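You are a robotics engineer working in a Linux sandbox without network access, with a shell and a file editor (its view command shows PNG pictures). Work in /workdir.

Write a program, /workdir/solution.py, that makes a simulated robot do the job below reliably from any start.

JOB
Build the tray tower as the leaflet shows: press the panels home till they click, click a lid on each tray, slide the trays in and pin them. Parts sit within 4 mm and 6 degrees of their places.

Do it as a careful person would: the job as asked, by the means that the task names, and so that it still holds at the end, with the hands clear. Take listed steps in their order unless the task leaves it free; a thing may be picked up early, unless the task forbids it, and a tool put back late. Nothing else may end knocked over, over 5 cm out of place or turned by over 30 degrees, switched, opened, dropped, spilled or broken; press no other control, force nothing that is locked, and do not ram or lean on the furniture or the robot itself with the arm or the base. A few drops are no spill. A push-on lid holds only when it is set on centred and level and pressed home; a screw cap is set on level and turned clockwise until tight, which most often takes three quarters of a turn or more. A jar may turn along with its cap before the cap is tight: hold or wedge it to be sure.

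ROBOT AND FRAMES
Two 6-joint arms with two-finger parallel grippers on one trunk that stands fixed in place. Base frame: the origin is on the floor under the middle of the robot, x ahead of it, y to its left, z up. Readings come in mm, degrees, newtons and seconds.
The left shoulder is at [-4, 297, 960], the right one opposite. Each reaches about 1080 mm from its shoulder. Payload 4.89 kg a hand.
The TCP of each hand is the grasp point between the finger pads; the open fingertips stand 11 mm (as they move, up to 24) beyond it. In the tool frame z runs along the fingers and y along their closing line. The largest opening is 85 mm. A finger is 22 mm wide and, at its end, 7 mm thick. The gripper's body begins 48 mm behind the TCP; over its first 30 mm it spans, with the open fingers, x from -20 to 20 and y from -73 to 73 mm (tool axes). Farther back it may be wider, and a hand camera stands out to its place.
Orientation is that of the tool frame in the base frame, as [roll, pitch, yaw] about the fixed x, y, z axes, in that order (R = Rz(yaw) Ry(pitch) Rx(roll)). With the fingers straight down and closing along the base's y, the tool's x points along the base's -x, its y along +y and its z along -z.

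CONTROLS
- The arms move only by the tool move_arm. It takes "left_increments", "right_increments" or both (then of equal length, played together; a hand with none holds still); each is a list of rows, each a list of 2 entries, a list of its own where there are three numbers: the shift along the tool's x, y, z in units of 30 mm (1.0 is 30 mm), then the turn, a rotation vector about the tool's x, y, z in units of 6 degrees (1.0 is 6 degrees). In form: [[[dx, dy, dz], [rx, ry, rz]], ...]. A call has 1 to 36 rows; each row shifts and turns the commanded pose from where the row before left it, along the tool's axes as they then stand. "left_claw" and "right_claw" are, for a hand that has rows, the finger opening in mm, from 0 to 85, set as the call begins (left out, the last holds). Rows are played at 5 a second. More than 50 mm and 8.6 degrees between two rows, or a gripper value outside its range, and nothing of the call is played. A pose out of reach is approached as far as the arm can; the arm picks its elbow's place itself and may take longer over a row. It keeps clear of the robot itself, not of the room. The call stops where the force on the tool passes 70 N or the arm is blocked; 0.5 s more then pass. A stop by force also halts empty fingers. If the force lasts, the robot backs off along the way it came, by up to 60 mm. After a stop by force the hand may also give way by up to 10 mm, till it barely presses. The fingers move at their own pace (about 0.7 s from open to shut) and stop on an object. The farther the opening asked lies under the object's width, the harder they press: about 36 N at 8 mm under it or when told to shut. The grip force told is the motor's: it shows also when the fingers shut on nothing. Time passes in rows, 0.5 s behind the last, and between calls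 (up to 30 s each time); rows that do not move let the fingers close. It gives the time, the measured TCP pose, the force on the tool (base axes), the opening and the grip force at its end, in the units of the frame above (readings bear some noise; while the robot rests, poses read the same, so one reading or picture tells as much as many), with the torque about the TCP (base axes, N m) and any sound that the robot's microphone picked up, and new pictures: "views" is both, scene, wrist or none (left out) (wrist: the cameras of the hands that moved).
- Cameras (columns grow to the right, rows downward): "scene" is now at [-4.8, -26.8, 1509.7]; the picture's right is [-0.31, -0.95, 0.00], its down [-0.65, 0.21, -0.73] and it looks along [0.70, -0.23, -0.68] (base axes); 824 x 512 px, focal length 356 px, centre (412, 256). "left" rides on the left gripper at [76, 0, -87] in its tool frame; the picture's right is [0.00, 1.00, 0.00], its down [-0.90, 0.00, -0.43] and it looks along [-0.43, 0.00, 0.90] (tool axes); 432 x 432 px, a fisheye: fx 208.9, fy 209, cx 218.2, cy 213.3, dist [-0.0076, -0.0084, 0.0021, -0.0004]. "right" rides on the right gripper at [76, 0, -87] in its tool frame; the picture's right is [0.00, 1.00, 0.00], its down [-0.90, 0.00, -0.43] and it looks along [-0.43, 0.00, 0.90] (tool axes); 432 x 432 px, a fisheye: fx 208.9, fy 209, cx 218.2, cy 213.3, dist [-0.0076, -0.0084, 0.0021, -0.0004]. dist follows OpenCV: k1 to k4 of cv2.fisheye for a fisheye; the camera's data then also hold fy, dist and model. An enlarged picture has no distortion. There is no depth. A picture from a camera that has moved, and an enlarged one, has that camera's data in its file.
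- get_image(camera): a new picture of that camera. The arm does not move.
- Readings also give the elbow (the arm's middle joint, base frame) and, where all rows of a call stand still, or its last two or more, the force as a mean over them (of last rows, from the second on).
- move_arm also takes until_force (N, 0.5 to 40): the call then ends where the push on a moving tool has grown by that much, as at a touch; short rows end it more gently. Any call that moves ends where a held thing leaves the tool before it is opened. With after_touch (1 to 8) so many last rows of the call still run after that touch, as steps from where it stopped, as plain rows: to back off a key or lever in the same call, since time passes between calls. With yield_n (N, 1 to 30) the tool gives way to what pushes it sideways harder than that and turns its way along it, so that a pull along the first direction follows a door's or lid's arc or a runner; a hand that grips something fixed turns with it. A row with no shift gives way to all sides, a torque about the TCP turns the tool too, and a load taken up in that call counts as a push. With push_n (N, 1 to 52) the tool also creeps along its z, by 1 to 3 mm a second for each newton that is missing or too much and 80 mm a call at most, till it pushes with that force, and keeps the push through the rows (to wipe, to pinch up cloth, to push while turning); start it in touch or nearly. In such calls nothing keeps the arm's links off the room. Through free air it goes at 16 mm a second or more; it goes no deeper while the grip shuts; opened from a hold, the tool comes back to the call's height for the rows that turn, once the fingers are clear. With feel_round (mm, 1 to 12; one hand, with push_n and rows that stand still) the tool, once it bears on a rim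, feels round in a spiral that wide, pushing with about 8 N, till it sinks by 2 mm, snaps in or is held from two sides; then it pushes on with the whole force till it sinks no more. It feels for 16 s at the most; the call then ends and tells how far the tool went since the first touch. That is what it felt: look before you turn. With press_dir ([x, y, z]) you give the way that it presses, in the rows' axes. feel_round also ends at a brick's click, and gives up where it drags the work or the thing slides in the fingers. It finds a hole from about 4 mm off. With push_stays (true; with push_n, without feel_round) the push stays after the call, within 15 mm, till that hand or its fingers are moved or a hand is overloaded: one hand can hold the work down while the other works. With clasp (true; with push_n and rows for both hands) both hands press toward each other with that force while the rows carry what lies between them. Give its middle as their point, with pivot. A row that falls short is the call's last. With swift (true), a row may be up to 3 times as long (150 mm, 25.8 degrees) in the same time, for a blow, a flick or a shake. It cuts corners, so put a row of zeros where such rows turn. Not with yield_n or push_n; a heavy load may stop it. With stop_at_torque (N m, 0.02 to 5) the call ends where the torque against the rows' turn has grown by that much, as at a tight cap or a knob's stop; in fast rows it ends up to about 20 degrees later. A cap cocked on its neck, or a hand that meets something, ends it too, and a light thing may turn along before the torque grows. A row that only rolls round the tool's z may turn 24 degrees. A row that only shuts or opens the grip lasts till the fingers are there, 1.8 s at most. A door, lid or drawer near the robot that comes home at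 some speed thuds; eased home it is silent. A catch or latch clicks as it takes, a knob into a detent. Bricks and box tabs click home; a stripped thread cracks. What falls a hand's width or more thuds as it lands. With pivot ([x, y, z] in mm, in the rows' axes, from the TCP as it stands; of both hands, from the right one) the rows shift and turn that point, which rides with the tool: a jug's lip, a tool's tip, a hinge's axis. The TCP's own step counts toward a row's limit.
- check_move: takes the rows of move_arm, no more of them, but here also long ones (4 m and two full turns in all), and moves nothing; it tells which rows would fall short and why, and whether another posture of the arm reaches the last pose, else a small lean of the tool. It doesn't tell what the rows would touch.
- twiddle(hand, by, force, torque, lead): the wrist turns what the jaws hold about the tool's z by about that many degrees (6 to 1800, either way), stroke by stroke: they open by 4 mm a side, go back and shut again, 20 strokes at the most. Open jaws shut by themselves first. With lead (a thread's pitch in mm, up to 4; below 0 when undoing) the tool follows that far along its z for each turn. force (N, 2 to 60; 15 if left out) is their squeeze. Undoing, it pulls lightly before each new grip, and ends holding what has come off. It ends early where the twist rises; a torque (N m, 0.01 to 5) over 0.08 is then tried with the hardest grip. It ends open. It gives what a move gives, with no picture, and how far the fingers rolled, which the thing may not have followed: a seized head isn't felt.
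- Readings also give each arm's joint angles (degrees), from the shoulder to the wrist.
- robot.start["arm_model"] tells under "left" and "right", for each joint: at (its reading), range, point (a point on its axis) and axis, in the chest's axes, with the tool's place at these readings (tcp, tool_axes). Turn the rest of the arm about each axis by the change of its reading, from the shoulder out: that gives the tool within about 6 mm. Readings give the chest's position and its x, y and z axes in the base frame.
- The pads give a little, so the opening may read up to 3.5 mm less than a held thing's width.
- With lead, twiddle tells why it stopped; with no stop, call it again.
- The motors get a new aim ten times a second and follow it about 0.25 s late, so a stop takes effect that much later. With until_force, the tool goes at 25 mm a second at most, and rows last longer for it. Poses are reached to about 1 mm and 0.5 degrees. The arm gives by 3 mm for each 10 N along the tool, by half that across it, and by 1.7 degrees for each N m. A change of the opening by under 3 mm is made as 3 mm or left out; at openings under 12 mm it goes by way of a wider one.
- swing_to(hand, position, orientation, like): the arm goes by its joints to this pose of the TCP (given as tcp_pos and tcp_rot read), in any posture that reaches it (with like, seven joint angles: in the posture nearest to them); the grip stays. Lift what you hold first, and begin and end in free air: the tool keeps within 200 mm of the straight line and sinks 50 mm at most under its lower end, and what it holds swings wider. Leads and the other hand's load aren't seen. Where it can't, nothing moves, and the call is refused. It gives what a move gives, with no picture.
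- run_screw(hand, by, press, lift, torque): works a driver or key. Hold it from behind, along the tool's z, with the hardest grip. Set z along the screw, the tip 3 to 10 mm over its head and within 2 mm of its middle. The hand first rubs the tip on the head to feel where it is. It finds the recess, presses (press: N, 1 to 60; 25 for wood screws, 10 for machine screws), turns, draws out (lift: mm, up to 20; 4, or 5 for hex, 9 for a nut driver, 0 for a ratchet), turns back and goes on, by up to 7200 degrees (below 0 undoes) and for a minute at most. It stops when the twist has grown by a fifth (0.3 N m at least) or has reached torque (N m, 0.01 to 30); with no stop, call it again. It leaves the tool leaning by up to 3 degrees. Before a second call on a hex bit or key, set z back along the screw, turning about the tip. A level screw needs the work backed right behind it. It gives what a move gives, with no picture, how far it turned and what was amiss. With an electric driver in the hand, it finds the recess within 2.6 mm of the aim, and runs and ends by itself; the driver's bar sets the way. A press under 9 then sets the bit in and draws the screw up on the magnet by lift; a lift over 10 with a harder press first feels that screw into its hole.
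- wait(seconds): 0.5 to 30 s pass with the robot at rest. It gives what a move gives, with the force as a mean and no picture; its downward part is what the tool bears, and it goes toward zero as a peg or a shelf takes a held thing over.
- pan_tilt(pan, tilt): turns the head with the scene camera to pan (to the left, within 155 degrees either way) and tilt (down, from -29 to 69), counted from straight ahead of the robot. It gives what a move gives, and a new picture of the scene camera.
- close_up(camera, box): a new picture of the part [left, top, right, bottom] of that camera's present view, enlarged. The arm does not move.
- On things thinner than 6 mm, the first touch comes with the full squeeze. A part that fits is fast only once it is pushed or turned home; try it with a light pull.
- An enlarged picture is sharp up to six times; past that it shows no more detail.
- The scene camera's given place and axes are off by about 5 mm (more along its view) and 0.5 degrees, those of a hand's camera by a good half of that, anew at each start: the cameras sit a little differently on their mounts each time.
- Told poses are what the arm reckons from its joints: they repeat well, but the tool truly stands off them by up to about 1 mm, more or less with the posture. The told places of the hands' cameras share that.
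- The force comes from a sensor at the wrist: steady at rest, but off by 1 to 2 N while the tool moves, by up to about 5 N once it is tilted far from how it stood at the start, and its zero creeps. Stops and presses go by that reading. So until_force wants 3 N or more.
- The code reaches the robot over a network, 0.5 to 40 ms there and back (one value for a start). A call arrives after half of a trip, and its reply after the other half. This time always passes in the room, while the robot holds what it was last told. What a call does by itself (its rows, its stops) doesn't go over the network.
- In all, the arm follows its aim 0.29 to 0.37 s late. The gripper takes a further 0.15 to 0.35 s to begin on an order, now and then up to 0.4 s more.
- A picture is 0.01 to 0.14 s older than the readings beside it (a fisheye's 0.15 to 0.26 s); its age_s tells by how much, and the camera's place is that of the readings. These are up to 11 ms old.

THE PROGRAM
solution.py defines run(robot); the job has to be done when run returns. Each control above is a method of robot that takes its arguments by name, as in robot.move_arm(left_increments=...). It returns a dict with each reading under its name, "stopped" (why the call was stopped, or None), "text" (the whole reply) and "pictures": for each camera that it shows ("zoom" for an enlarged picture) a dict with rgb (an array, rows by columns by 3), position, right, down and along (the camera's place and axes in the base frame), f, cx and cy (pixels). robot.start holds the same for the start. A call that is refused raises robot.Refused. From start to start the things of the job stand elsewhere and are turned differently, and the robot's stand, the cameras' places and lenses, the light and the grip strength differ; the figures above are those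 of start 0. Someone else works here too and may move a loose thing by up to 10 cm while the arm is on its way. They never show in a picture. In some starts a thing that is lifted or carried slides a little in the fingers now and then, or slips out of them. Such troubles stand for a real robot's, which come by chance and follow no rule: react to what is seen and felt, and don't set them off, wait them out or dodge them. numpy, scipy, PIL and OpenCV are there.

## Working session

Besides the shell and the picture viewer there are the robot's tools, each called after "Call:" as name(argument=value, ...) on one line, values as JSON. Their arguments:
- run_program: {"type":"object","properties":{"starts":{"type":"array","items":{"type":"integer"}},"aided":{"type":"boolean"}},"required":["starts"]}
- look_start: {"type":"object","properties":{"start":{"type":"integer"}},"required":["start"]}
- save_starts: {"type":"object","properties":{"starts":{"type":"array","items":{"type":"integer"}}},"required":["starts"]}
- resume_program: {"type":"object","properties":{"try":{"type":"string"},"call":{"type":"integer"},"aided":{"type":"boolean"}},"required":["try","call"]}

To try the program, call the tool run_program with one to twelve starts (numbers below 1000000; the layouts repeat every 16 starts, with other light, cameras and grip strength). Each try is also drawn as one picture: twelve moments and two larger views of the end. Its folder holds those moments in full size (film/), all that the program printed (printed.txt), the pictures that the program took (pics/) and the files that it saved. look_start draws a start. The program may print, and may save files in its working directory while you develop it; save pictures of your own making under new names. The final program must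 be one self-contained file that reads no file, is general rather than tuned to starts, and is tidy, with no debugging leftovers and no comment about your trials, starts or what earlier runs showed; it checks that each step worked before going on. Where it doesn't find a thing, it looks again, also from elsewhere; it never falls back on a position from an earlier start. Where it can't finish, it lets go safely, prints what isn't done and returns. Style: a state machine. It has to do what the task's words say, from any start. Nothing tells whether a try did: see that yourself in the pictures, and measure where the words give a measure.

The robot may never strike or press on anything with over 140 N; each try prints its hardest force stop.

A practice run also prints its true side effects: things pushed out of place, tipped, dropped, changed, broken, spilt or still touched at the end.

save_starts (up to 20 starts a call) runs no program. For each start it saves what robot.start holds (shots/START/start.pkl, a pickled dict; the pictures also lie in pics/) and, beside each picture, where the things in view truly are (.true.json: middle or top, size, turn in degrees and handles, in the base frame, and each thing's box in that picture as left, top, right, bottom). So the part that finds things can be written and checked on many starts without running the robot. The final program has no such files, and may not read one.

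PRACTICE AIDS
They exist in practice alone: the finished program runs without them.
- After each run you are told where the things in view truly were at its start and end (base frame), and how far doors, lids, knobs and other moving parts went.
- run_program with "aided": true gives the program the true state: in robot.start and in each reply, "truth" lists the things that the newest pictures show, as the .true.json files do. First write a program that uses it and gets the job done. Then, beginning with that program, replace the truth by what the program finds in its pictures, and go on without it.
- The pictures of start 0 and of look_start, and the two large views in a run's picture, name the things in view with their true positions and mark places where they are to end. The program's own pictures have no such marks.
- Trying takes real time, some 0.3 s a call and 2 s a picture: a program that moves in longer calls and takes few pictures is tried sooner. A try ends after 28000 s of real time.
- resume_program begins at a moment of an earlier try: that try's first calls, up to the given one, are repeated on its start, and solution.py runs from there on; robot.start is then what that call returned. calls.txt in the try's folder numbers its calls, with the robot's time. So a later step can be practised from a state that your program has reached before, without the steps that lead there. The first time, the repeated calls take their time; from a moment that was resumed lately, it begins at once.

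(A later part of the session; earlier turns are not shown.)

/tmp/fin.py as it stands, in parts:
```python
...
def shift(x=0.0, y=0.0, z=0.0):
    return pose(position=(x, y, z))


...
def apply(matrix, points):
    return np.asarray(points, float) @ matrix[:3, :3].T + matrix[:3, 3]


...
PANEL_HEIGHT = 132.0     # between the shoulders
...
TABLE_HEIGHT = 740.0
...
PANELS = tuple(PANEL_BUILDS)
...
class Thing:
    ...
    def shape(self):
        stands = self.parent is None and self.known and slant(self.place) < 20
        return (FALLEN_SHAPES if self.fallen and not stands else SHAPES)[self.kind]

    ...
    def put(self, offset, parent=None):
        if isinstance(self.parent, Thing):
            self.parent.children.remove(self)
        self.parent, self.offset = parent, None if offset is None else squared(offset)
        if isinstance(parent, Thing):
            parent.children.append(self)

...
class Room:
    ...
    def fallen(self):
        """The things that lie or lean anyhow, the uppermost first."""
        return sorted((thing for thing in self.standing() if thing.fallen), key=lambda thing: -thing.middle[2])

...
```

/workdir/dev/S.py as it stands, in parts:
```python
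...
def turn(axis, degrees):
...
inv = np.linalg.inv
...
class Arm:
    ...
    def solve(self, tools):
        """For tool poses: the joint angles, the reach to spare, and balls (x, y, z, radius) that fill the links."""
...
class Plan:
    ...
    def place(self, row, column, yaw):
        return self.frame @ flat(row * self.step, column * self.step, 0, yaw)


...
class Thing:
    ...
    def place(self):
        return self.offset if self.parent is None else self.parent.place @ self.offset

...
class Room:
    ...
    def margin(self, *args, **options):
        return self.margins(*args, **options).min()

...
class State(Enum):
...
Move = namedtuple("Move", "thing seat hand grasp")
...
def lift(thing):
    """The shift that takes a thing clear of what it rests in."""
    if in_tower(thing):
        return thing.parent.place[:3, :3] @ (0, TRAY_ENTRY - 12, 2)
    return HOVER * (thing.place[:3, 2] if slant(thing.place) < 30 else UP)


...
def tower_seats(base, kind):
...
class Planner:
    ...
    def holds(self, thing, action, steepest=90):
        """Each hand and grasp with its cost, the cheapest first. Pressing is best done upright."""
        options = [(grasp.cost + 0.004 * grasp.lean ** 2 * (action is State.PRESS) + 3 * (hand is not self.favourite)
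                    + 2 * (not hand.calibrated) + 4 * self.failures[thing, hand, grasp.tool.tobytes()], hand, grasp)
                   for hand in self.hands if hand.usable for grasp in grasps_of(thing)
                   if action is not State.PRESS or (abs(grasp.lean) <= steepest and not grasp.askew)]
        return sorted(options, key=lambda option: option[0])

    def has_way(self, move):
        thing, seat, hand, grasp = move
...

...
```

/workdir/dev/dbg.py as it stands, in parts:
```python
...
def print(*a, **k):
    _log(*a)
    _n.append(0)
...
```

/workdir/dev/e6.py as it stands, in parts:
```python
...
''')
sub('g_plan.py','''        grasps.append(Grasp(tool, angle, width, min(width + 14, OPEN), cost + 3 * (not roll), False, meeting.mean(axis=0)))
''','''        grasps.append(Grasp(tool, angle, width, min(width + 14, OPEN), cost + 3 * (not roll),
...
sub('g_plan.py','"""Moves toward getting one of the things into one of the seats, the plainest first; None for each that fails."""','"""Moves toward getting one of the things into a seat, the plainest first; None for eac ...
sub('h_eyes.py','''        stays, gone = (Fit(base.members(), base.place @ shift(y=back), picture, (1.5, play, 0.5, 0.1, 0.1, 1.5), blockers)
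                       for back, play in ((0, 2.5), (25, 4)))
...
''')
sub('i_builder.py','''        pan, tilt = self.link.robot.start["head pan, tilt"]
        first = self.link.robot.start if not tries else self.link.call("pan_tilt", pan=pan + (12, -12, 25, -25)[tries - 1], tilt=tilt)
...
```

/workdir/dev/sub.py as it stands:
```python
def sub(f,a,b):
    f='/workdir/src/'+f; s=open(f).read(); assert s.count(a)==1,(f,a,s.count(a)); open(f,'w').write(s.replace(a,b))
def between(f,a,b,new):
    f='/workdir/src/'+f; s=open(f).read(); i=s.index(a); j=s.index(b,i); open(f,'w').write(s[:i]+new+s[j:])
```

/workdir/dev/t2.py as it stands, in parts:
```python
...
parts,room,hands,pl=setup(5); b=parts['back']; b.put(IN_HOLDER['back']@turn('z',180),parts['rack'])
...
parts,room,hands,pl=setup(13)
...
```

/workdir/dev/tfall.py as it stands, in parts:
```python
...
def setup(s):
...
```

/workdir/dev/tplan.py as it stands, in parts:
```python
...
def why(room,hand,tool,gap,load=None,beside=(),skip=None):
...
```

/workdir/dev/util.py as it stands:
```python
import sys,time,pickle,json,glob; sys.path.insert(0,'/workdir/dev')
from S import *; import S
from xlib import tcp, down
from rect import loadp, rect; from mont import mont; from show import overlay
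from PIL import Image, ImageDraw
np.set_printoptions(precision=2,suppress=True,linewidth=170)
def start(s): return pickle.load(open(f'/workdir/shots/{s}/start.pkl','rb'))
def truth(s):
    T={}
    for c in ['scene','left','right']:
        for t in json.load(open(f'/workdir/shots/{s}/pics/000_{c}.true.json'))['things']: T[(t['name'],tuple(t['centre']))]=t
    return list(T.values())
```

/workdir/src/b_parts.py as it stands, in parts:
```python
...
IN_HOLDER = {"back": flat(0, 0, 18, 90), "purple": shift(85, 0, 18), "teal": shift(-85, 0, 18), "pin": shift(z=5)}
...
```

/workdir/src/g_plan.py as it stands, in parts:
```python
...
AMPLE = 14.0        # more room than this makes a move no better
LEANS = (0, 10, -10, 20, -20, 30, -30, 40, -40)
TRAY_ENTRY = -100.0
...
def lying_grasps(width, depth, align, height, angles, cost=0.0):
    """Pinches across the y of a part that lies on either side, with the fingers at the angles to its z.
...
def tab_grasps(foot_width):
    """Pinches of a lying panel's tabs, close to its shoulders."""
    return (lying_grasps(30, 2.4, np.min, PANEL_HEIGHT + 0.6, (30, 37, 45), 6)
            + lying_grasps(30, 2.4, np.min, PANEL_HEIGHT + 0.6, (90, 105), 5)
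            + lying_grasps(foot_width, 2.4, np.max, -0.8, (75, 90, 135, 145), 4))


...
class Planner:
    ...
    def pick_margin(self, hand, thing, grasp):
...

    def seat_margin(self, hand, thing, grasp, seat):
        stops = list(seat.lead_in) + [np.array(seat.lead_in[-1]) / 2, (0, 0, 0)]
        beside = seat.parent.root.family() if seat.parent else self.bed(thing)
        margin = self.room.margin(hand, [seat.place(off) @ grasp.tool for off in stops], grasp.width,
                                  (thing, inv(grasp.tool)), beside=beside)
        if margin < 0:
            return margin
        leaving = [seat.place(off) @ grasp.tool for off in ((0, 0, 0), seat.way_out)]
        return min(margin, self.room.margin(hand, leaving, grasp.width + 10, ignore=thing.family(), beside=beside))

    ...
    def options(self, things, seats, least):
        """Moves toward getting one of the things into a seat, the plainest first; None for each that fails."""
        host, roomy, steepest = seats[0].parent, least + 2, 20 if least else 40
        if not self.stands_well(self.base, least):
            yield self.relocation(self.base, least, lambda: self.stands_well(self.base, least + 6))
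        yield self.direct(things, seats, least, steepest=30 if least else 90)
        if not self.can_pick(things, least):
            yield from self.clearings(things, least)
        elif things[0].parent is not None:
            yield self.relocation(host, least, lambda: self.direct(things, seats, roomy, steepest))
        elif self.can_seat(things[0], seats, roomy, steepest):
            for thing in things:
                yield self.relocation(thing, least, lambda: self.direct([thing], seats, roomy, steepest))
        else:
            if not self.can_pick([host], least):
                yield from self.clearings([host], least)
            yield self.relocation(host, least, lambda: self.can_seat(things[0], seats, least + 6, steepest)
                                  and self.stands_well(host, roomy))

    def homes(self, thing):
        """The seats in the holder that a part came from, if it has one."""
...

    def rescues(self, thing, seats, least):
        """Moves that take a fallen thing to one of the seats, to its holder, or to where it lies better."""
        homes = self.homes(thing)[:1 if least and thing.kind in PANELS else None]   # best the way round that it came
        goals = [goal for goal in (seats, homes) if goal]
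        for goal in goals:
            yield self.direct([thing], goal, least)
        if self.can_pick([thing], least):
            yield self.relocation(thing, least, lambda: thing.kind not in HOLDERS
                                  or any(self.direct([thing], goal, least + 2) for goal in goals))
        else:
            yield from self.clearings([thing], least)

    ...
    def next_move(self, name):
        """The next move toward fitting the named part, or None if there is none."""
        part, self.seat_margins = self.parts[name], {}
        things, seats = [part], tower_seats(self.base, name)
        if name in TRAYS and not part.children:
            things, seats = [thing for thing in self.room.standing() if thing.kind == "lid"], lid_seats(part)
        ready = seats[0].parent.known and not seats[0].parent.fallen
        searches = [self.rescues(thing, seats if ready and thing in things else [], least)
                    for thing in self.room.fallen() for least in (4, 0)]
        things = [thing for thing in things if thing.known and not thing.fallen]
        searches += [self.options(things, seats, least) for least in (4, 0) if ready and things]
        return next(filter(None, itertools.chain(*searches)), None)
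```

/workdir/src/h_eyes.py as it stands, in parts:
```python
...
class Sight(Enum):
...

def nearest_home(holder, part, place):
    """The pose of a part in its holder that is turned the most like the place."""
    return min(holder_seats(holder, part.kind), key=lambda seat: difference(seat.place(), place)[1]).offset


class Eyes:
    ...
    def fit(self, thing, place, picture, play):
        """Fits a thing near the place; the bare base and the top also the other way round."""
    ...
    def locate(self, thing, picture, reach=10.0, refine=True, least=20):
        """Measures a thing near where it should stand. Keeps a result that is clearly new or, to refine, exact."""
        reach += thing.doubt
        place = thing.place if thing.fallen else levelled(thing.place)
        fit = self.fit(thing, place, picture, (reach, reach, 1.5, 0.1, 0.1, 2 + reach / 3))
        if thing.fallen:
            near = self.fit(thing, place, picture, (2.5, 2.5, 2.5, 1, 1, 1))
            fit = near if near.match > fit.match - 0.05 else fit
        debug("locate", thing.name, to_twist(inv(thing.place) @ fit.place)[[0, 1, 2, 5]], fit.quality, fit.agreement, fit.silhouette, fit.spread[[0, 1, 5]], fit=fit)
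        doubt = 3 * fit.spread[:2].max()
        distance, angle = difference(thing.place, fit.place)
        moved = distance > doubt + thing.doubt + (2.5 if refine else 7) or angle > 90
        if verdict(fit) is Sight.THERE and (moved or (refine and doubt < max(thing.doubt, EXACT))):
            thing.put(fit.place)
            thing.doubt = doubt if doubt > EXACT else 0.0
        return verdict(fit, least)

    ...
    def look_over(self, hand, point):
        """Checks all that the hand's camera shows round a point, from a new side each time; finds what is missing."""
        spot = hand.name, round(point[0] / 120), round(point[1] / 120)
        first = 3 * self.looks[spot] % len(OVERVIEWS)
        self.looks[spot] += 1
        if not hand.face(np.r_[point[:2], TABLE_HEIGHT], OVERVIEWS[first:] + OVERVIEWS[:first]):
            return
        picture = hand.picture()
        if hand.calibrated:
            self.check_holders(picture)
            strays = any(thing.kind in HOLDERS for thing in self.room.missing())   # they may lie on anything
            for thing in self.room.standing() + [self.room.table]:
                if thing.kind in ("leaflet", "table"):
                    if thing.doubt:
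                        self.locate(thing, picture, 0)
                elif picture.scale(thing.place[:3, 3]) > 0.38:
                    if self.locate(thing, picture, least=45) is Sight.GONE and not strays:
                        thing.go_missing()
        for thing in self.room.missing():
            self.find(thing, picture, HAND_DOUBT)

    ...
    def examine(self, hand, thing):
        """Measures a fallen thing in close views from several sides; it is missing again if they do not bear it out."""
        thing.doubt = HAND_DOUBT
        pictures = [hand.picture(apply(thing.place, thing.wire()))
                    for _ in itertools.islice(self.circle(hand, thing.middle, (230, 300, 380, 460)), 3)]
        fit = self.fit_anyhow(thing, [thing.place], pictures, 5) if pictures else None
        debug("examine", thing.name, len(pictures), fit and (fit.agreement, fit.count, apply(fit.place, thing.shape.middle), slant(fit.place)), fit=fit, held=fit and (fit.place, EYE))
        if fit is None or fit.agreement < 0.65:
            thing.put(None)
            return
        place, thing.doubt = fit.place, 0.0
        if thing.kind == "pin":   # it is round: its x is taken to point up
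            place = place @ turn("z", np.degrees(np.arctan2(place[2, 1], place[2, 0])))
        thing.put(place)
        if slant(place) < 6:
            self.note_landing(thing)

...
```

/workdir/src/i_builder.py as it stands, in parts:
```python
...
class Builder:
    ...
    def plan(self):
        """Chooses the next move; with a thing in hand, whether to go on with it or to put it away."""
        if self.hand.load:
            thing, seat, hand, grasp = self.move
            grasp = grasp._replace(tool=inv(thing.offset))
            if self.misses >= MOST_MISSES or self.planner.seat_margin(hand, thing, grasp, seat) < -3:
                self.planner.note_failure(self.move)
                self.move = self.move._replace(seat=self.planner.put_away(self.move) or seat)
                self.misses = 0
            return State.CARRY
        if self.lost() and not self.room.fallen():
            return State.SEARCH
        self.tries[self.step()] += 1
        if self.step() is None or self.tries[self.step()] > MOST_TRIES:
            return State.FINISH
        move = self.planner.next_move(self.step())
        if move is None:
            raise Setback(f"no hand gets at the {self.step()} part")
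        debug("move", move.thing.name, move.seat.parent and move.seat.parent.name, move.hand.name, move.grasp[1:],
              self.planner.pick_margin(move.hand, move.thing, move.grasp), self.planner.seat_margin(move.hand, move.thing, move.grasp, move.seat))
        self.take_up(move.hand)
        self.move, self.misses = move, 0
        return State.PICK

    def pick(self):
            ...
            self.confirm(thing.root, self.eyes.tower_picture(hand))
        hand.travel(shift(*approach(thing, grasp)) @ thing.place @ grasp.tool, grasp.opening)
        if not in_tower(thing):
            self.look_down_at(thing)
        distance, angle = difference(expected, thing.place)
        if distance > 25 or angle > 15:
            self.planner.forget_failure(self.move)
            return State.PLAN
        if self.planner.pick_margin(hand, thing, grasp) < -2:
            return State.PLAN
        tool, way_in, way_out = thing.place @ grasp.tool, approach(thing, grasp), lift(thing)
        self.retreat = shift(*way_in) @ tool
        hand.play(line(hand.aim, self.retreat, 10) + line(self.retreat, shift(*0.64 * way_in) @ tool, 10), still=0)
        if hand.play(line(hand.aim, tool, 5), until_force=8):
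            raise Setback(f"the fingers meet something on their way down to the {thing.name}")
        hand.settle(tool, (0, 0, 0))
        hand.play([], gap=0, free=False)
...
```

```bash
cd /workdir/dev && sed -n '/examine pin/,$p' ../runs/023_start29/log.txt | grep -v "^   holder\|^   locate \(green\|yellow\|red\|blue\|lid\|table\|leaf\)" | cut -c1-110 | head -24; python3 v.py 023_start22 48 50 023_start29 57
```

```text
   examine pin 3 (np.float64(0.7797202797202797), 286, array([669.26, -74.18, 744.4 ]), np.float64(88.01435993
   locate rack [ 0.16  1.03 -0.3  -0.1 ] 1.00 1.00 158 [0.21 0.25 0.14] #57.0
   locate block [-1.25  0.22 -0.28 -0.19] 1.00 1.00 57 [0.28 0.52 0.76] #57.1
   locate base [-0.21 -0.37  1.5  -0.15] 0.92 0.76 144 [0.28 0.13 0.17] #57.4
   locate pin [-2.17 -0.34  1.5   0.  ] 0.97 0.97 98 [0.32 0.44 0.33] #57.5
   -- PLAN 563.90 
plan: no hand gets at the pin part
   
   -- RECOVER 563.90 
   -- SEARCH 570.10 
   locate rack [-0.33 -0.55 -0.48  0.13] 1.00 1.00 120 [0.28 0.42 0.17] #58.0
   locate block [-0.21  0.62 -0.51 -0.01] 1.00 1.00 38 [0.41 0.89 0.89] #58.1
   locate base [-0.84 -0.08 -0.48  0.24] 0.90 0.85 182 [0.15 0.24 0.12] #58.4
   locate pin [-1.02 -0.82 -1.41 -0.  ] 0.99 0.99 93 [0.49 0.67 0.37] #58.5
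   -- PLAN 572.90 
plan: no hand gets at the pin part
   
   -- RECOVER 572.90 
   -- SEARCH 579.00 
   locate rack [-1.79 -1.74  1.85 -0.18] 1.00 1.00 94 [0.32 0.57 0.21] #59.0
   locate block [ 0.81 -1.76  0.64  0.07] 1.00 0.84 38 [0.46 0.5  0.8 ] #59.1
   locate base [-0.95 -1.99  0.68 -0.09] 0.62 0.69 198 [0.51 0.42 0.31] #59.2
   locate pin [-0.5 -1.1 -0.8 -0. ] 0.90 0.89 82 [0.95 1.51 0.41] #59.3
   -- PLAN 584.20 
```

View /workdir/m0.png

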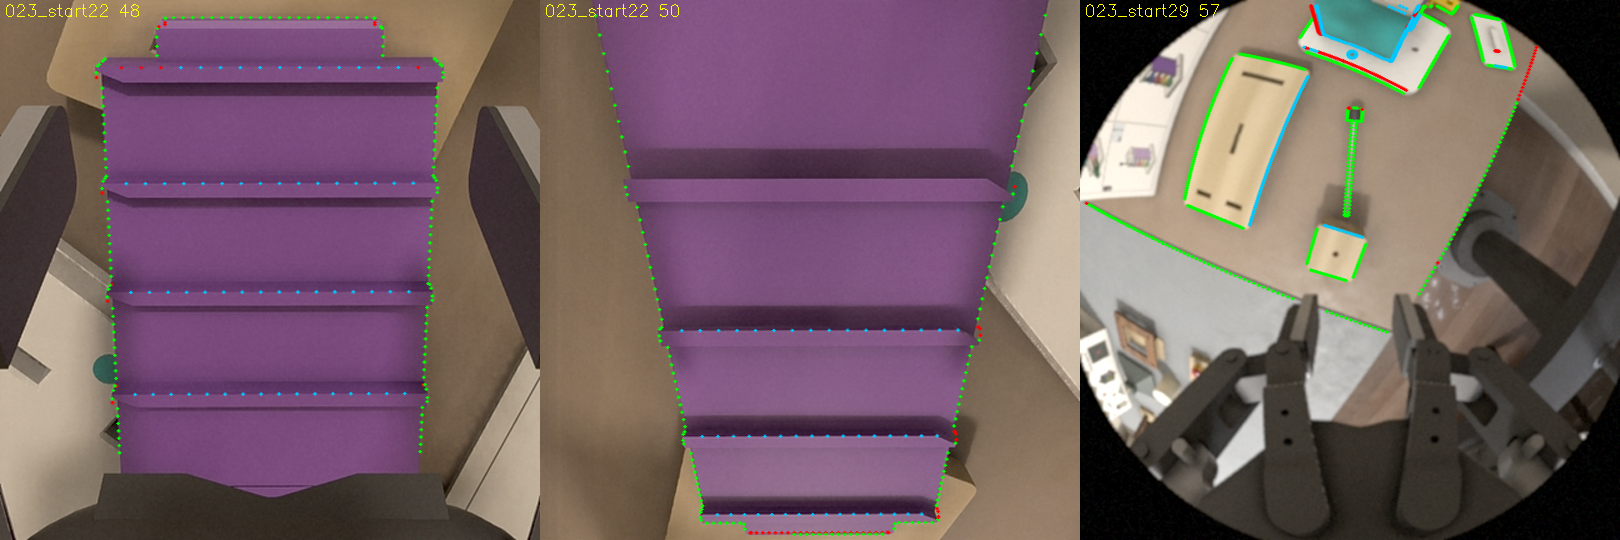

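```bash
cd /workdir/dev && cat > e7.py <<'EOF'
from sub import *
sub('g_plan.py','''            + lying_grasps(30, 2.4, np.min, PANEL_HEIGHT + 0.6, (90, 105), 5)
            + lying_grasps(foot_width, 2.4, np.max, -0.8, (75, 90, 135, 145), 4))
''','''            + lying_grasps(30, 2.4, np.min, PANEL_HEIGHT + 1.2, (90, 105), 5)
            + lying_grasps(foot_width, 2.4, np.max, -1.8, (90, 105, 135, 145), 4)
            + lying_grasps(foot_width, 2.4, np.max, -3.5, (75,), 5))
''')
sub('g_plan.py',"LEANS = (0, 10,","LEASTS = (4, 0, -2)   # the room to spare that is asked of a move, as long as there is such a move\nLEANS = (0, 10,")
sub('g_plan.py',"20 if least else 40","20 if least > 0 else 40")
sub('g_plan.py',"steepest=30 if least else 90","steepest=30 if least > 0 else 90")
sub('g_plan.py',"self.homes(thing)[:1 if least and thing.kind in PANELS else None]   # best the way round that it came","self.homes(thing)[:1 if least > 0 and thing.kind in PANELS else None]   # best the way round it came")
sub('g_plan.py',"for thing in self.room.fallen() for least in (4, 0)]","for thing in self.room.fallen() for least in LEASTS]")
sub('g_plan.py',"for least in (4, 0) if ready and things]","for least in LEASTS if ready and things]")
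sub('g_plan.py','''        if margin < 0:
            return margin
''','''        if margin < LEASTS[-1]:
            return margin
''')
sub('h_eyes.py','''def nearest_home(holder''','''def above_table(shape, place):
    """The pose, raised if need be so that the shape does not reach into the table."""
    return shift(z=max(0.0, TABLE_HEIGHT - apply(place, shape.points)[:, 2].min())) @ place


def nearest_home(holder''')
sub('h_eyes.py','''            thing.put(fit.place)
            thing.doubt = doubt if doubt''','''            thing.put(above_table(thing.shape, fit.place) if thing.fallen else fit.place)
            thing.doubt = doubt if doubt''')
sub('h_eyes.py',"place, thing.doubt = fit.place, 0.0","place, thing.doubt = above_table(thing.shape, fit.place), 0.0")
sub('h_eyes.py',"if self.locate(thing, picture, least=45) is Sight.GONE and not strays:","if self.locate(thing, picture, refine=not thing.fallen, least=45) is Sight.GONE and not strays:")
sub('i_builder.py',"if self.planner.pick_margin(hand, thing, grasp) < -2:","if self.planner.pick_margin(hand, thing, grasp) < LEASTS[-1] - 1:")
sub('i_builder.py',"self.planner.seat_margin(hand, thing, grasp, seat) < -3:","self.planner.seat_margin(hand, thing, grasp, seat) < LEASTS[-1] - 1:")
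EOF
python3 e7.py && python3 final.py /tmp/fin.py && cd .. && ./build.sh dev/dbg.py dev/drop.py dev/drop4.py && cd dev && python3 t2.py | grep -v "^left\|^right" | cut -c1-60 | head -1; python3 tfall.py 3 back purple teal pin > /tmp/tf.txt 2>&1; grep -c . /tmp/tf.txt; grep "!!!" /tmp/tf.txt | cut -c1-150
```

```text
once: ['check', 'numpy', 'press', 'slide', 'thread']
unused in guesses {'score'}
undefined: set() 2551 lines
None 0.17160916328430176 0
64
12 back 3 z18 up+1: NONE!!! canpick 96s
1 teal 3 z18 up-1: teal>TABLE(80,175) a90 l w30 l90 m30/30; teal>base a30 l w30 l30 m8/30 NOWAY!!!;  7s
1 pin 3 z0 up+1: pin>block a90 l w6 l-90 m17/9; pin>base a0 l w18 l0 m28/16 NOWAY!!!;  3s
```

```bash
cd /workdir/dev && cat > t3.py <<'EOF'
from tfall import *
parts,room,hands,pl=setup(5); b=parts['back']; b.put(IN_HOLDER['back']@turn('z',180),parts['rack'])
seat=tower_seats(pl.base,'back')[0]
for c,h,g in pl.holds(b,State.PRESS):
    if h.name=='right' and g.lean==30 and pl.pick_margin(h,b,g)>0:
        print(pl.seat_margin(h,b,g,seat), pl.has_way(Move(b,seat,h,g)))
        for off in [(0,0,45),(0,0,0),(0,0,55)]: 
            t=seat.place(off)@g.tool; print(why(room,h,t,6), h.arm.solve(t)[0].round(), h.arm.limits.T)
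        over=shift(*lift(b))@b.place@g.tool; print(h.arm.solve(over)[0].round(), room.margin(h,[over],6,(b,inv(g.tool))))
EOF
python3 t3.py | cut -c1-130 | head -12
```

```text
-3.02724134631535 True
reach-0 [ 18.  68.  15.  73. 118. 111.] [[-170.  -95.    2.  -66. -170. -175.]
 [ 170.  112.  164.  273.  170.  175.]]
reach10 [ 18.  67.  23.  80. 118. 111.] [[-170.  -95.    2.  -66. -170. -175.]
 [ 170.  112.  164.  273.  170.  175.]]
reach-3 [ 18.  69.  11.  70. 118. 111.] [[-170.  -95.    2.  -66. -170. -175.]
 [ 170.  112.  164.  273.  170.  175.]]
[ 15.  63.  28. 104.  62. -65.] 17.620547557903365
```

```bash
cd /workdir/dev && cat > e8.py <<'EOF'
from sub import *
between('g_plan.py',"        homes = self.homes(thing)[:1","        for goal in goals:",'''        homes = self.homes(thing)
        if thing.kind in PANELS:   # turned round in the rack, it may be hard to get into the tower
            goals = [goal for goal in (seats, homes[:1], homes[1:] * (least <= 0)) if goal]
        else:
            goals = [goal for goal in (seats, homes) if goal]
''')
EOF
python3 e8.py && python3 final.py && cd .. && cp solution.py dev/sol_024.py && grep -c debug solution.py; python3 -c "import solution; print('ok')"
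```

```text
once: ['check', 'numpy', 'press', 'slide', 'thread']
unused in guesses {'score'}
undefined: set() 2554 lines
0
ok
```

Call:
run_program(starts=[53,54,55,56,57,58])

```text
start 53: the program ran to its end; ended at 793 s after 474 calls; force stops 0; side effects: none; picture: runs/024_start53/film.png
truly, at the start (base frame, mm): tower base middle [797.0, -143.0, 749.0], turned -90.0 degrees; green drill tray middle [694.0, -458.0, 747.0], turned -86.0 degrees; yellow drill tray middle [629.0, -237.0, 747.0], turned 83.0 degrees; red drill tray middle [692.0, -565.0, 747.0], turned 82.0 degrees; blue drill tray middle [656.0, -375.0, 747.0], turned -88.0 degrees; locking pin middle [611.0, 64.0, 815.0], turned -106.0 degrees; teal tower side middle [891.0, 140.0, 822.0], turned -97.0 degrees; tower back middle [881.0, 58.0, 822.0], turned -97.0 degrees; purple tower side middle [871.0, -23.0, 822.0], turned -97.0 degrees; tower top middle [638.0, -109.0, 754.0], turned -151.0 degrees; tray lid middle [986.0, -352.0, 747.0], turned 126.0 degrees; tray lid middle [868.0, -245.0, 747.0], turned -89.0 degrees; tray lid middle [870.0, -497.0, 747.0], turned -146.0 degrees; tray lid middle [827.0, -355.0, 747.0], turned -113.0 degrees; pin block middle [611.0, 64.0, 762.0], turned -106.0 degrees; panel rack middle [881.0, 58.0, 749.0], turned -97.0 degrees
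truly, at the end (base frame, mm): tower base middle [805.0, -133.0, 749.0], turned -93.0 degrees; green drill tray middle [801.0, -133.0, 769.0], turned -93.0 degrees; yellow drill tray middle [801.0, -133.0, 801.0], turned -93.0 degrees; red drill tray middle [801.0, -133.0, 833.0], turned -92.0 degrees; blue drill tray middle [801.0, -133.0, 865.0], turned -93.0 degrees; locking pin middle [754.0, -129.0, 818.0], turned -93.0 degrees; teal tower side middle [816.0, -105.0, 822.0], turned -93.0 degrees; tower back middle [863.0, -135.0, 822.0], turned -93.0 degrees; purple tower side middle [813.0, -161.0, 822.0], turned -93.0 degrees; tower top middle [819.0, -133.0, 904.0], turned -93.0 degrees; tray lid middle [816.0, -134.0, 781.0], turned 87.0 degrees; tray lid middle [816.0, -134.0, 845.0], turned -92.0 degrees; tray lid middle [816.0, -134.0, 877.0], turned -93.0 degrees; tray lid middle [816.0, -134.0, 813.0], turned -93.0 degrees
The tray tower is built and pinned.

start 54: the program ran to its end; ended at 691 s after 429 calls; force stops 0; side effects: none; picture: runs/024_start54/film.png
truly, at the start (base frame, mm): tower base middle [822.0, -223.0, 749.0], turned -109.0 degrees; green drill tray middle [729.0, -536.0, 747.0], turned -90.0 degrees; yellow drill tray middle [638.0, -321.0, 747.0], turned 134.0 degrees; red drill tray middle [699.0, -637.0, 747.0], turned -87.0 degrees; blue drill tray middle [678.0, -445.0, 747.0], turned 81.0 degrees; locking pin middle [690.0, 30.0, 815.0], turned -63.0 degrees; teal tower side middle [867.0, 79.0, 822.0], turned -93.0 degrees; tower back middle [864.0, -4.0, 822.0], turned -93.0 degrees; purple tower side middle [860.0, -86.0, 822.0], turned -93.0 degrees; tower top middle [639.0, -96.0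, 754.0], turned -108.0 degrees; tray lid middle [898.0, -532.0, 747.0], turned -94.0 degrees; tray lid middle [795.0, -362.0, 747.0], turned 97.0 degrees; tray lid middle [913.0, -624.0, 747.0], turned -105.0 degrees; tray lid middle [815.0, -450.0, 747.0], turned -86.0 degrees; pin block middle [690.0, 30.0, 762.0], turned -63.0 degrees; panel rack middle [864.0, -4.0, 749.0], turned -93.0 degrees
truly, at the end (base frame, mm): tower base middle [828.0, -224.0, 749.0], turned -109.0 degrees; green drill tray middle [824.0, -221.0, 769.0], turned -109.0 degrees; yellow drill tray middle [824.0, -223.0, 801.0], turned -109.0 degrees; red drill tray middle [823.0, -222.0, 833.0], turned -109.0 degrees; blue drill tray middle [823.0, -223.0, 865.0], turned -109.0 degrees; locking pin middle [779.0, -207.0, 818.0], turned -19.0 degrees; teal tower side middle [846.0, -200.0, 822.0], turned -109.0 degrees; tower back middle [883.0, -243.0, 822.0], turned -109.0 degrees; purple tower side middle [828.0, -254.0, 822.0], turned -109.0 degrees; tower top middle [841.0, -228.0, 904.0], turned -109.0 degrees; tray lid middle [837.0, -227.0, 845.0], turned -109.0 degrees; tray lid middle [838.0, -228.0, 813.0], turned -109.0 degrees; tray lid middle [838.0, -228.0, 877.0], turned 71.0 degrees; tray lid middle [839.0, -226.0, 781.0], turned -109.0 degrees
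carry: the right hand was stopped on its way: stopped in row 9 (right hand): the held thing left the tool; the commanded pose is now the measured one
The tray tower is built and pinned.

start 55: the program ran to its end; ended at 816 s after 506 calls; force stops 0; side effects: none; picture: runs/024_start55/film.png
truly, at the start (base frame, mm): tower base middle [749.0, -136.0, 749.0], turned -95.0 degrees; green drill tray middle [670.0, -446.0, 747.0], turned -91.0 degrees; yellow drill tray middle [684.0, -264.0, 747.0], turned -70.0 degrees; red drill tray middle [563.0, -534.0, 747.0], turned -92.0 degrees; blue drill tray middle [629.0, -363.0, 747.0], turned 90.0 degrees; locking pin middle [664.0, 158.0, 815.0], turned -103.0 degrees; teal tower side middle [778.0, 165.0, 822.0], turned -86.0 degrees; tower back middle [783.0, 83.0, 822.0], turned -86.0 degrees; purple tower side middle [788.0, 0.0, 822.0], turned -86.0 degrees; tower top middle [595.0, 15.0, 754.0], turned 44.0 degrees; tray lid middle [811.0, -444.0, 747.0], turned -94.0 degrees; tray lid middle [853.0, -265.0, 747.0], turned -179.0 degrees; tray lid middle [953.0, -532.0, 747.0], turned 90.0 degrees; tray lid middle [908.0, -395.0, 747.0], turned -2.0 degrees; pin block middle [664.0, 158.0, 762.0], turned -103.0 degrees; panel rack middle [783.0, 83.0, 749.0], turned -86.0 degrees
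truly, at the end (base frame, mm): tower base middle [754.0, -137.0, 749.0], turned -96.0 degrees; green drill tray middle [750.0, -136.0, 769.0], turned -95.0 degrees; yellow drill tray middle [750.0, -137.0, 801.0], turned -95.0 degrees; red drill tray middle [750.0, -137.0, 833.0], turned -95.0 degrees; blue drill tray middle [750.0, -137.0, 865.0], turned -96.0 degrees; locking pin middle [702.0, -131.0, 818.0], turned 164.0 degrees; teal tower side middle [767.0, -110.0, 822.0], turned -95.0 degrees; tower back middle [812.0, -143.0, 822.0], turned -95.0 degrees; purple tower side middle [761.0, -167.0, 822.0], turned -95.0 degrees; tower top middle [769.0, -139.0, 904.0], turned -95.0 degrees; tray lid middle [765.0, -137.0, 781.0], turned -95.0 degrees; tray lid middle [765.0, -138.0, 813.0], turned -95.0 degrees; tray lid middle [765.0, -139.0, 877.0], turned -96.0 degrees; tray lid middle [765.0, -138.0, 845.0], turned -95.0 degrees
pick: the top does not come up
The tray tower is built and pinned.

start 56: the program ran to its end; ended at 1499 s after 796 calls; force stops 0; side effects: none; picture: runs/024_start56/film.png
truly, at the start (base frame, mm): tower base middle [823.0, -122.0, 749.0], turned 87.0 degrees; green drill tray middle [656.0, -431.0, 747.0], turned -89.0 degrees; yellow drill tray middle [618.0, -249.0, 747.0], turned 74.0 degrees; red drill tray middle [649.0, -530.0, 747.0], turned 61.0 degrees; blue drill tray middle [638.0, -354.0, 747.0], turned -90.0 degrees; locking pin middle [613.0, 84.0, 815.0], turned -88.0 degrees; teal tower side middle [835.0, 154.0, 822.0], turned -90.0 degrees; tower back middle [836.0, 71.0, 822.0], turned -90.0 degrees; purple tower side middle [836.0, -11.0, 822.0], turned -90.0 degrees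; tower top middle [629.0, -83.0, 754.0], turned -165.0 degrees; tray lid middle [914.0, -418.0, 747.0], turned -96.0 degrees; tray lid middle [801.0, -250.0, 747.0], turned -80.0 degrees; tray lid middle [976.0, -521.0, 747.0], turned -30.0 degrees; tray lid middle [795.0, -360.0, 747.0], turned -68.0 degrees; pin block middle [613.0, 84.0, 762.0], turned -88.0 degrees; panel rack middle [836.0, 71.0, 749.0], turned -90.0 degrees
truly, at the end (base frame, mm): tower base middle [732.0, -180.0, 749.0], turned -121.0 degrees; green drill tray middle [729.0, -178.0, 769.0], turned -121.0 degrees; yellow drill tray middle [729.0, -178.0, 801.0], turned -121.0 degrees; red drill tray middle [729.0, -178.0, 833.0], turned -120.0 degrees; blue drill tray middle [729.0, -178.0, 865.0], turned -120.0 degrees; locking pin middle [687.0, -155.0, 818.0], turned 59.0 degrees; teal tower side middle [756.0, -161.0, 822.0], turned -122.0 degrees; tower back middle [782.0, -210.0, 822.0], turned -121.0 degrees; purple tower side middle [726.0, -209.0, 822.0], turned -122.0 degrees; tower top middle [745.0, -187.0, 904.0], turned -121.0 degrees; tray lid middle [742.0, -186.0, 845.0], turned 59.0 degrees; tray lid middle [742.0, -186.0, 813.0], turned -121.0 degrees; tray lid middle [742.0, -185.0, 877.0], turned -120.0 degrees; tray lid middle [742.0, -185.0, 781.0], turned -121.0 degrees
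pick: the back does not come up
carry: the right hand was stopped on its way: stopped in row 7 (right hand): the held thing left the tool; the commanded pose is now the measured one
pick: the lid 2 is not held as it should be
lay: the base does not come to rest where it is put down
lay: the base does not come to rest where it is put down
check: the base is not where it was
pick: the lid 2 is not where it was
pick: the base is not where it was
carry: the right hand was stopped on its way: stopped in row 7 (right hand): the held thing left the tool; the commanded pose is now the measured one
The tray tower is built and pinned.

start 57: the program ran to its end; ended at 781 s after 518 calls; force stops 0; side effects: none; picture: runs/024_start57/film.png
truly, at the start (base frame, mm): tower base middle [819.0, -205.0, 749.0], turned 19.0 degrees; green drill tray middle [747.0, -448.0, 747.0], turned -89.0 degrees; yellow drill tray middle [678.0, -215.0, 747.0], turned 8.0 degrees; red drill tray middle [605.0, -446.0, 747.0], turned -105.0 degrees; blue drill tray middle [630.0, -341.0, 747.0], turned -113.0 degrees; locking pin middle [611.0, 106.0, 815.0], turned -107.0 degrees; teal tower side middle [811.0, 110.0, 822.0], turned -103.0 degrees; tower back middle [792.0, 30.0, 822.0], turned -103.0 degrees; purple tower side middle [773.0, -51.0, 822.0], turned -103.0 degrees; tower top middle [593.0, -28.0, 754.0], turned -23.0 degrees; tray lid middle [954.0, -541.0, 747.0], turned 3.0 degrees; tray lid middle [573.0, -165.0, 747.0], turned 90.0 degrees; tray lid middle [864.0, -540.0, 747.0], turned -174.0 degrees; tray lid middle [826.0, -351.0, 747.0], turned -88.0 degrees; pin block middle [611.0, 106.0, 762.0], turned -107.0 degrees; panel rack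 middle [792.0, 30.0, 749.0], turned -103.0 degrees
truly, at the end (base frame, mm): tower base middle [845.0, -207.0, 749.0], turned -89.0 degrees; green drill tray middle [841.0, -207.0, 769.0], turned -89.0 degrees; yellow drill tray middle [841.0, -208.0, 801.0], turned -89.0 degrees; red drill tray middle [840.0, -207.0, 833.0], turned -89.0 degrees; blue drill tray middle [841.0, -207.0, 865.0], turned -89.0 degrees; locking pin middle [793.0, -208.0, 818.0], turned -179.0 degrees; teal tower side middle [854.0, -179.0, 822.0], turned -89.0 degrees; tower back middle [903.0, -206.0, 822.0], turned -89.0 degrees; purple tower side middle [856.0, -236.0, 822.0], turned -89.0 degrees; tower top middle [859.0, -207.0, 904.0], turned -89.0 degrees; tray lid middle [856.0, -206.0, 877.0], turned 91.0 degrees; tray lid middle [856.0, -207.0, 781.0], turned 91.0 degrees; tray lid middle [855.0, -207.0, 845.0], turned -89.0 degrees; tray lid middle [856.0, -207.0, 813.0], turned -89.0 degrees
pick: the lid 1 is not held as it should be
The tray tower is built and pinned.

start 58: the program ran to its end; ended at 817 s after 512 calls; force stops 0; side effects: none; picture: runs/024_start58/film.png
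truly, at the start (base frame, mm): tower base middle [814.0, -170.0, 749.0], turned 7.0 degrees; green drill tray middle [684.0, -442.0, 747.0], turned -92.0 degrees; yellow drill tray middle [567.0, -221.0, 747.0], turned 96.0 degrees; red drill tray middle [590.0, -539.0, 747.0], turned -119.0 degrees; blue drill tray middle [654.0, -331.0, 747.0], turned 4.0 degrees; locking pin middle [670.0, 142.0, 815.0], turned -66.0 degrees; teal tower side middle [832.0, 155.0, 822.0], turned -102.0 degrees; tower back middle [814.0, 75.0, 822.0], turned -102.0 degrees; purple tower side middle [796.0, -6.0, 822.0], turned -102.0 degrees; tower top middle [590.0, 9.0, 754.0], turned -100.0 degrees; tray lid middle [868.0, -392.0, 747.0], turned -14.0 degrees; tray lid middle [748.0, -334.0, 747.0], turned -79.0 degrees; tray lid middle [883.0, -503.0, 747.0], turned -102.0 degrees; tray lid middle [654.0, -122.0, 747.0], turned 153.0 degrees; pin block middle [670.0, 142.0, 762.0], turned -66.0 degrees; panel rack middle [814.0, 75.0, 749.0], turned -102.0 degrees
truly, at the end (base frame, mm): tower base middle [823.0, -172.0, 749.0], turned -91.0 degrees; green drill tray middle [819.0, -173.0, 769.0], turned -90.0 degrees; yellow drill tray middle [819.0, -172.0, 801.0], turned -90.0 degrees; red drill tray middle [819.0, -172.0, 833.0], turned -91.0 degrees; blue drill tray middle [819.0, -172.0, 865.0], turned -90.0 degrees; locking pin middle [772.0, -173.0, 818.0], turned 60.0 degrees; teal tower side middle [833.0, -144.0, 822.0], turned -91.0 degrees; tower back middle [881.0, -173.0, 822.0], turned -90.0 degrees; purple tower side middle [832.0, -201.0, 822.0], turned -91.0 degrees; tower top middle [837.0, -172.0, 904.0], turned -91.0 degrees; tray lid middle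 [834.0, -173.0, 845.0], turned -91.0 degrees; tray lid middle [834.0, -173.0, 781.0], turned -90.0 degrees; tray lid middle [834.0, -172.0, 877.0], turned -91.0 degrees; tray lid middle [834.0, -172.0, 813.0], turned -90.0 degrees
The tray tower is built and pinned.
```

View /workdir/runs/024_start56/film.png

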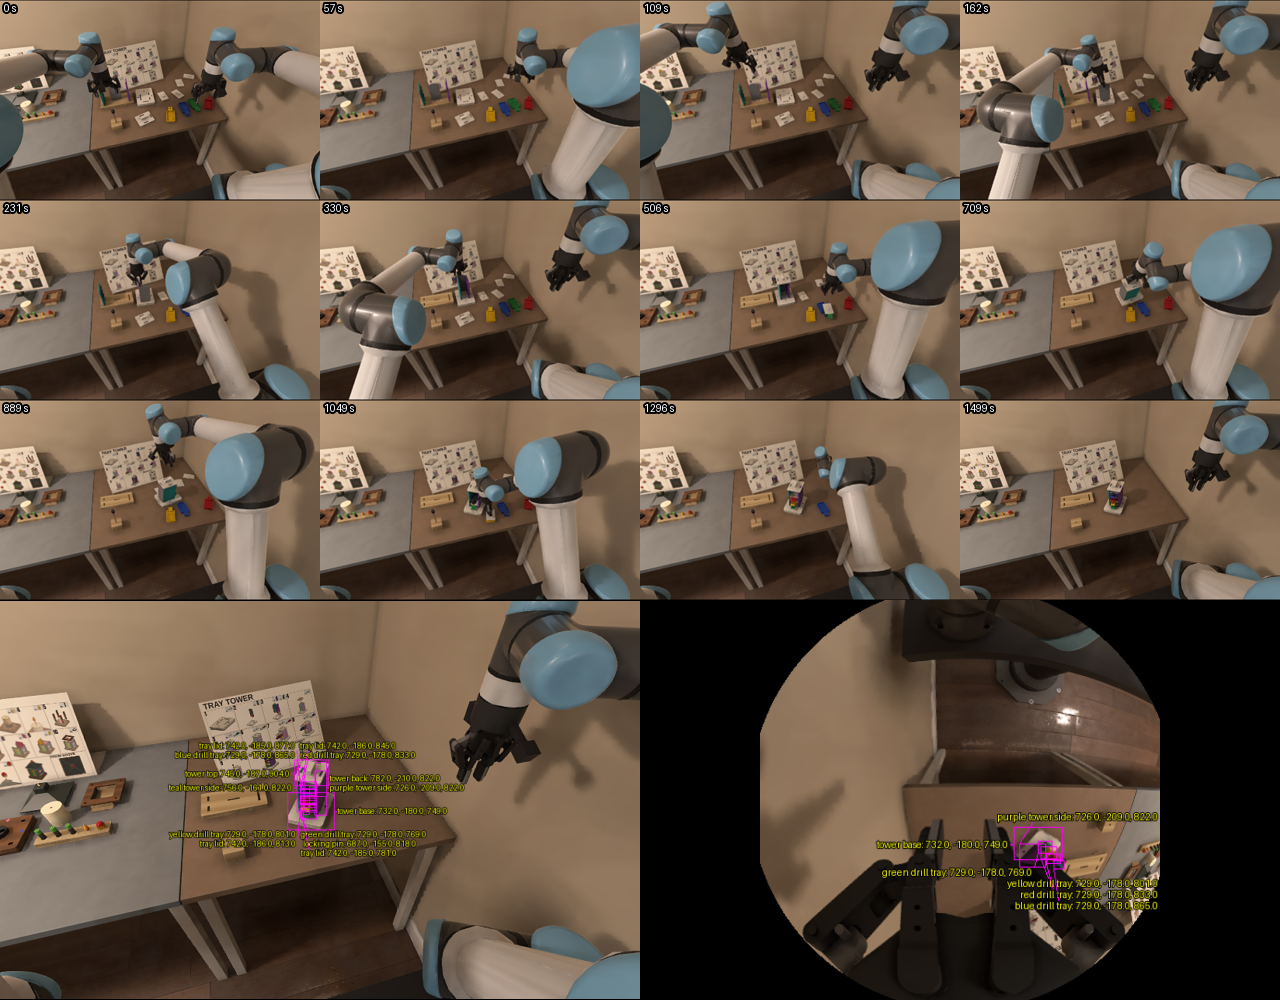

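```bash
cd /workdir; cmp solution.py dev/sol_024.py && echo same; ls runs/024_start56 | head; grep -n -i "thud\|left the tool\|stopped" runs/024_start56/calls.txt | cut -c1-160 | head -12; sed -n '200,203p' runs/024_start56/calls.txt | cut -c1-220; tail -4 runs/024_start56/printed.txt | cut -c1-150
```

```text
same
calls.txt
film
film.png
pics
printed.txt
solution.py
200 391.8 s move_arm
201 392.9 s move_arm
202 393.9 s move_arm
203 395.0 s move_arm
pick: the lid 2 is not where it was
pick: the base is not where it was
carry: the right hand was stopped on its way: stopped in row 7 (right hand): the held thing left the tool; the commanded pose is now the measured one
The tray tower is built and pinned.
```

```bash
cd /workdir && cmp solution.py dev/sol_024.py && echo same && wc -l solution.py && ls runs | tail -20
```

```text
same
2553 solution.py
021_start24
021_start25
021_start26
021_start27
022_start16
022_start19
022_start23
022_start28
022_start30
023_start21
023_start22
023_start23
023_start29
023_start31
024_start53
024_start54
024_start55
024_start56
024_start57
024_start58
```

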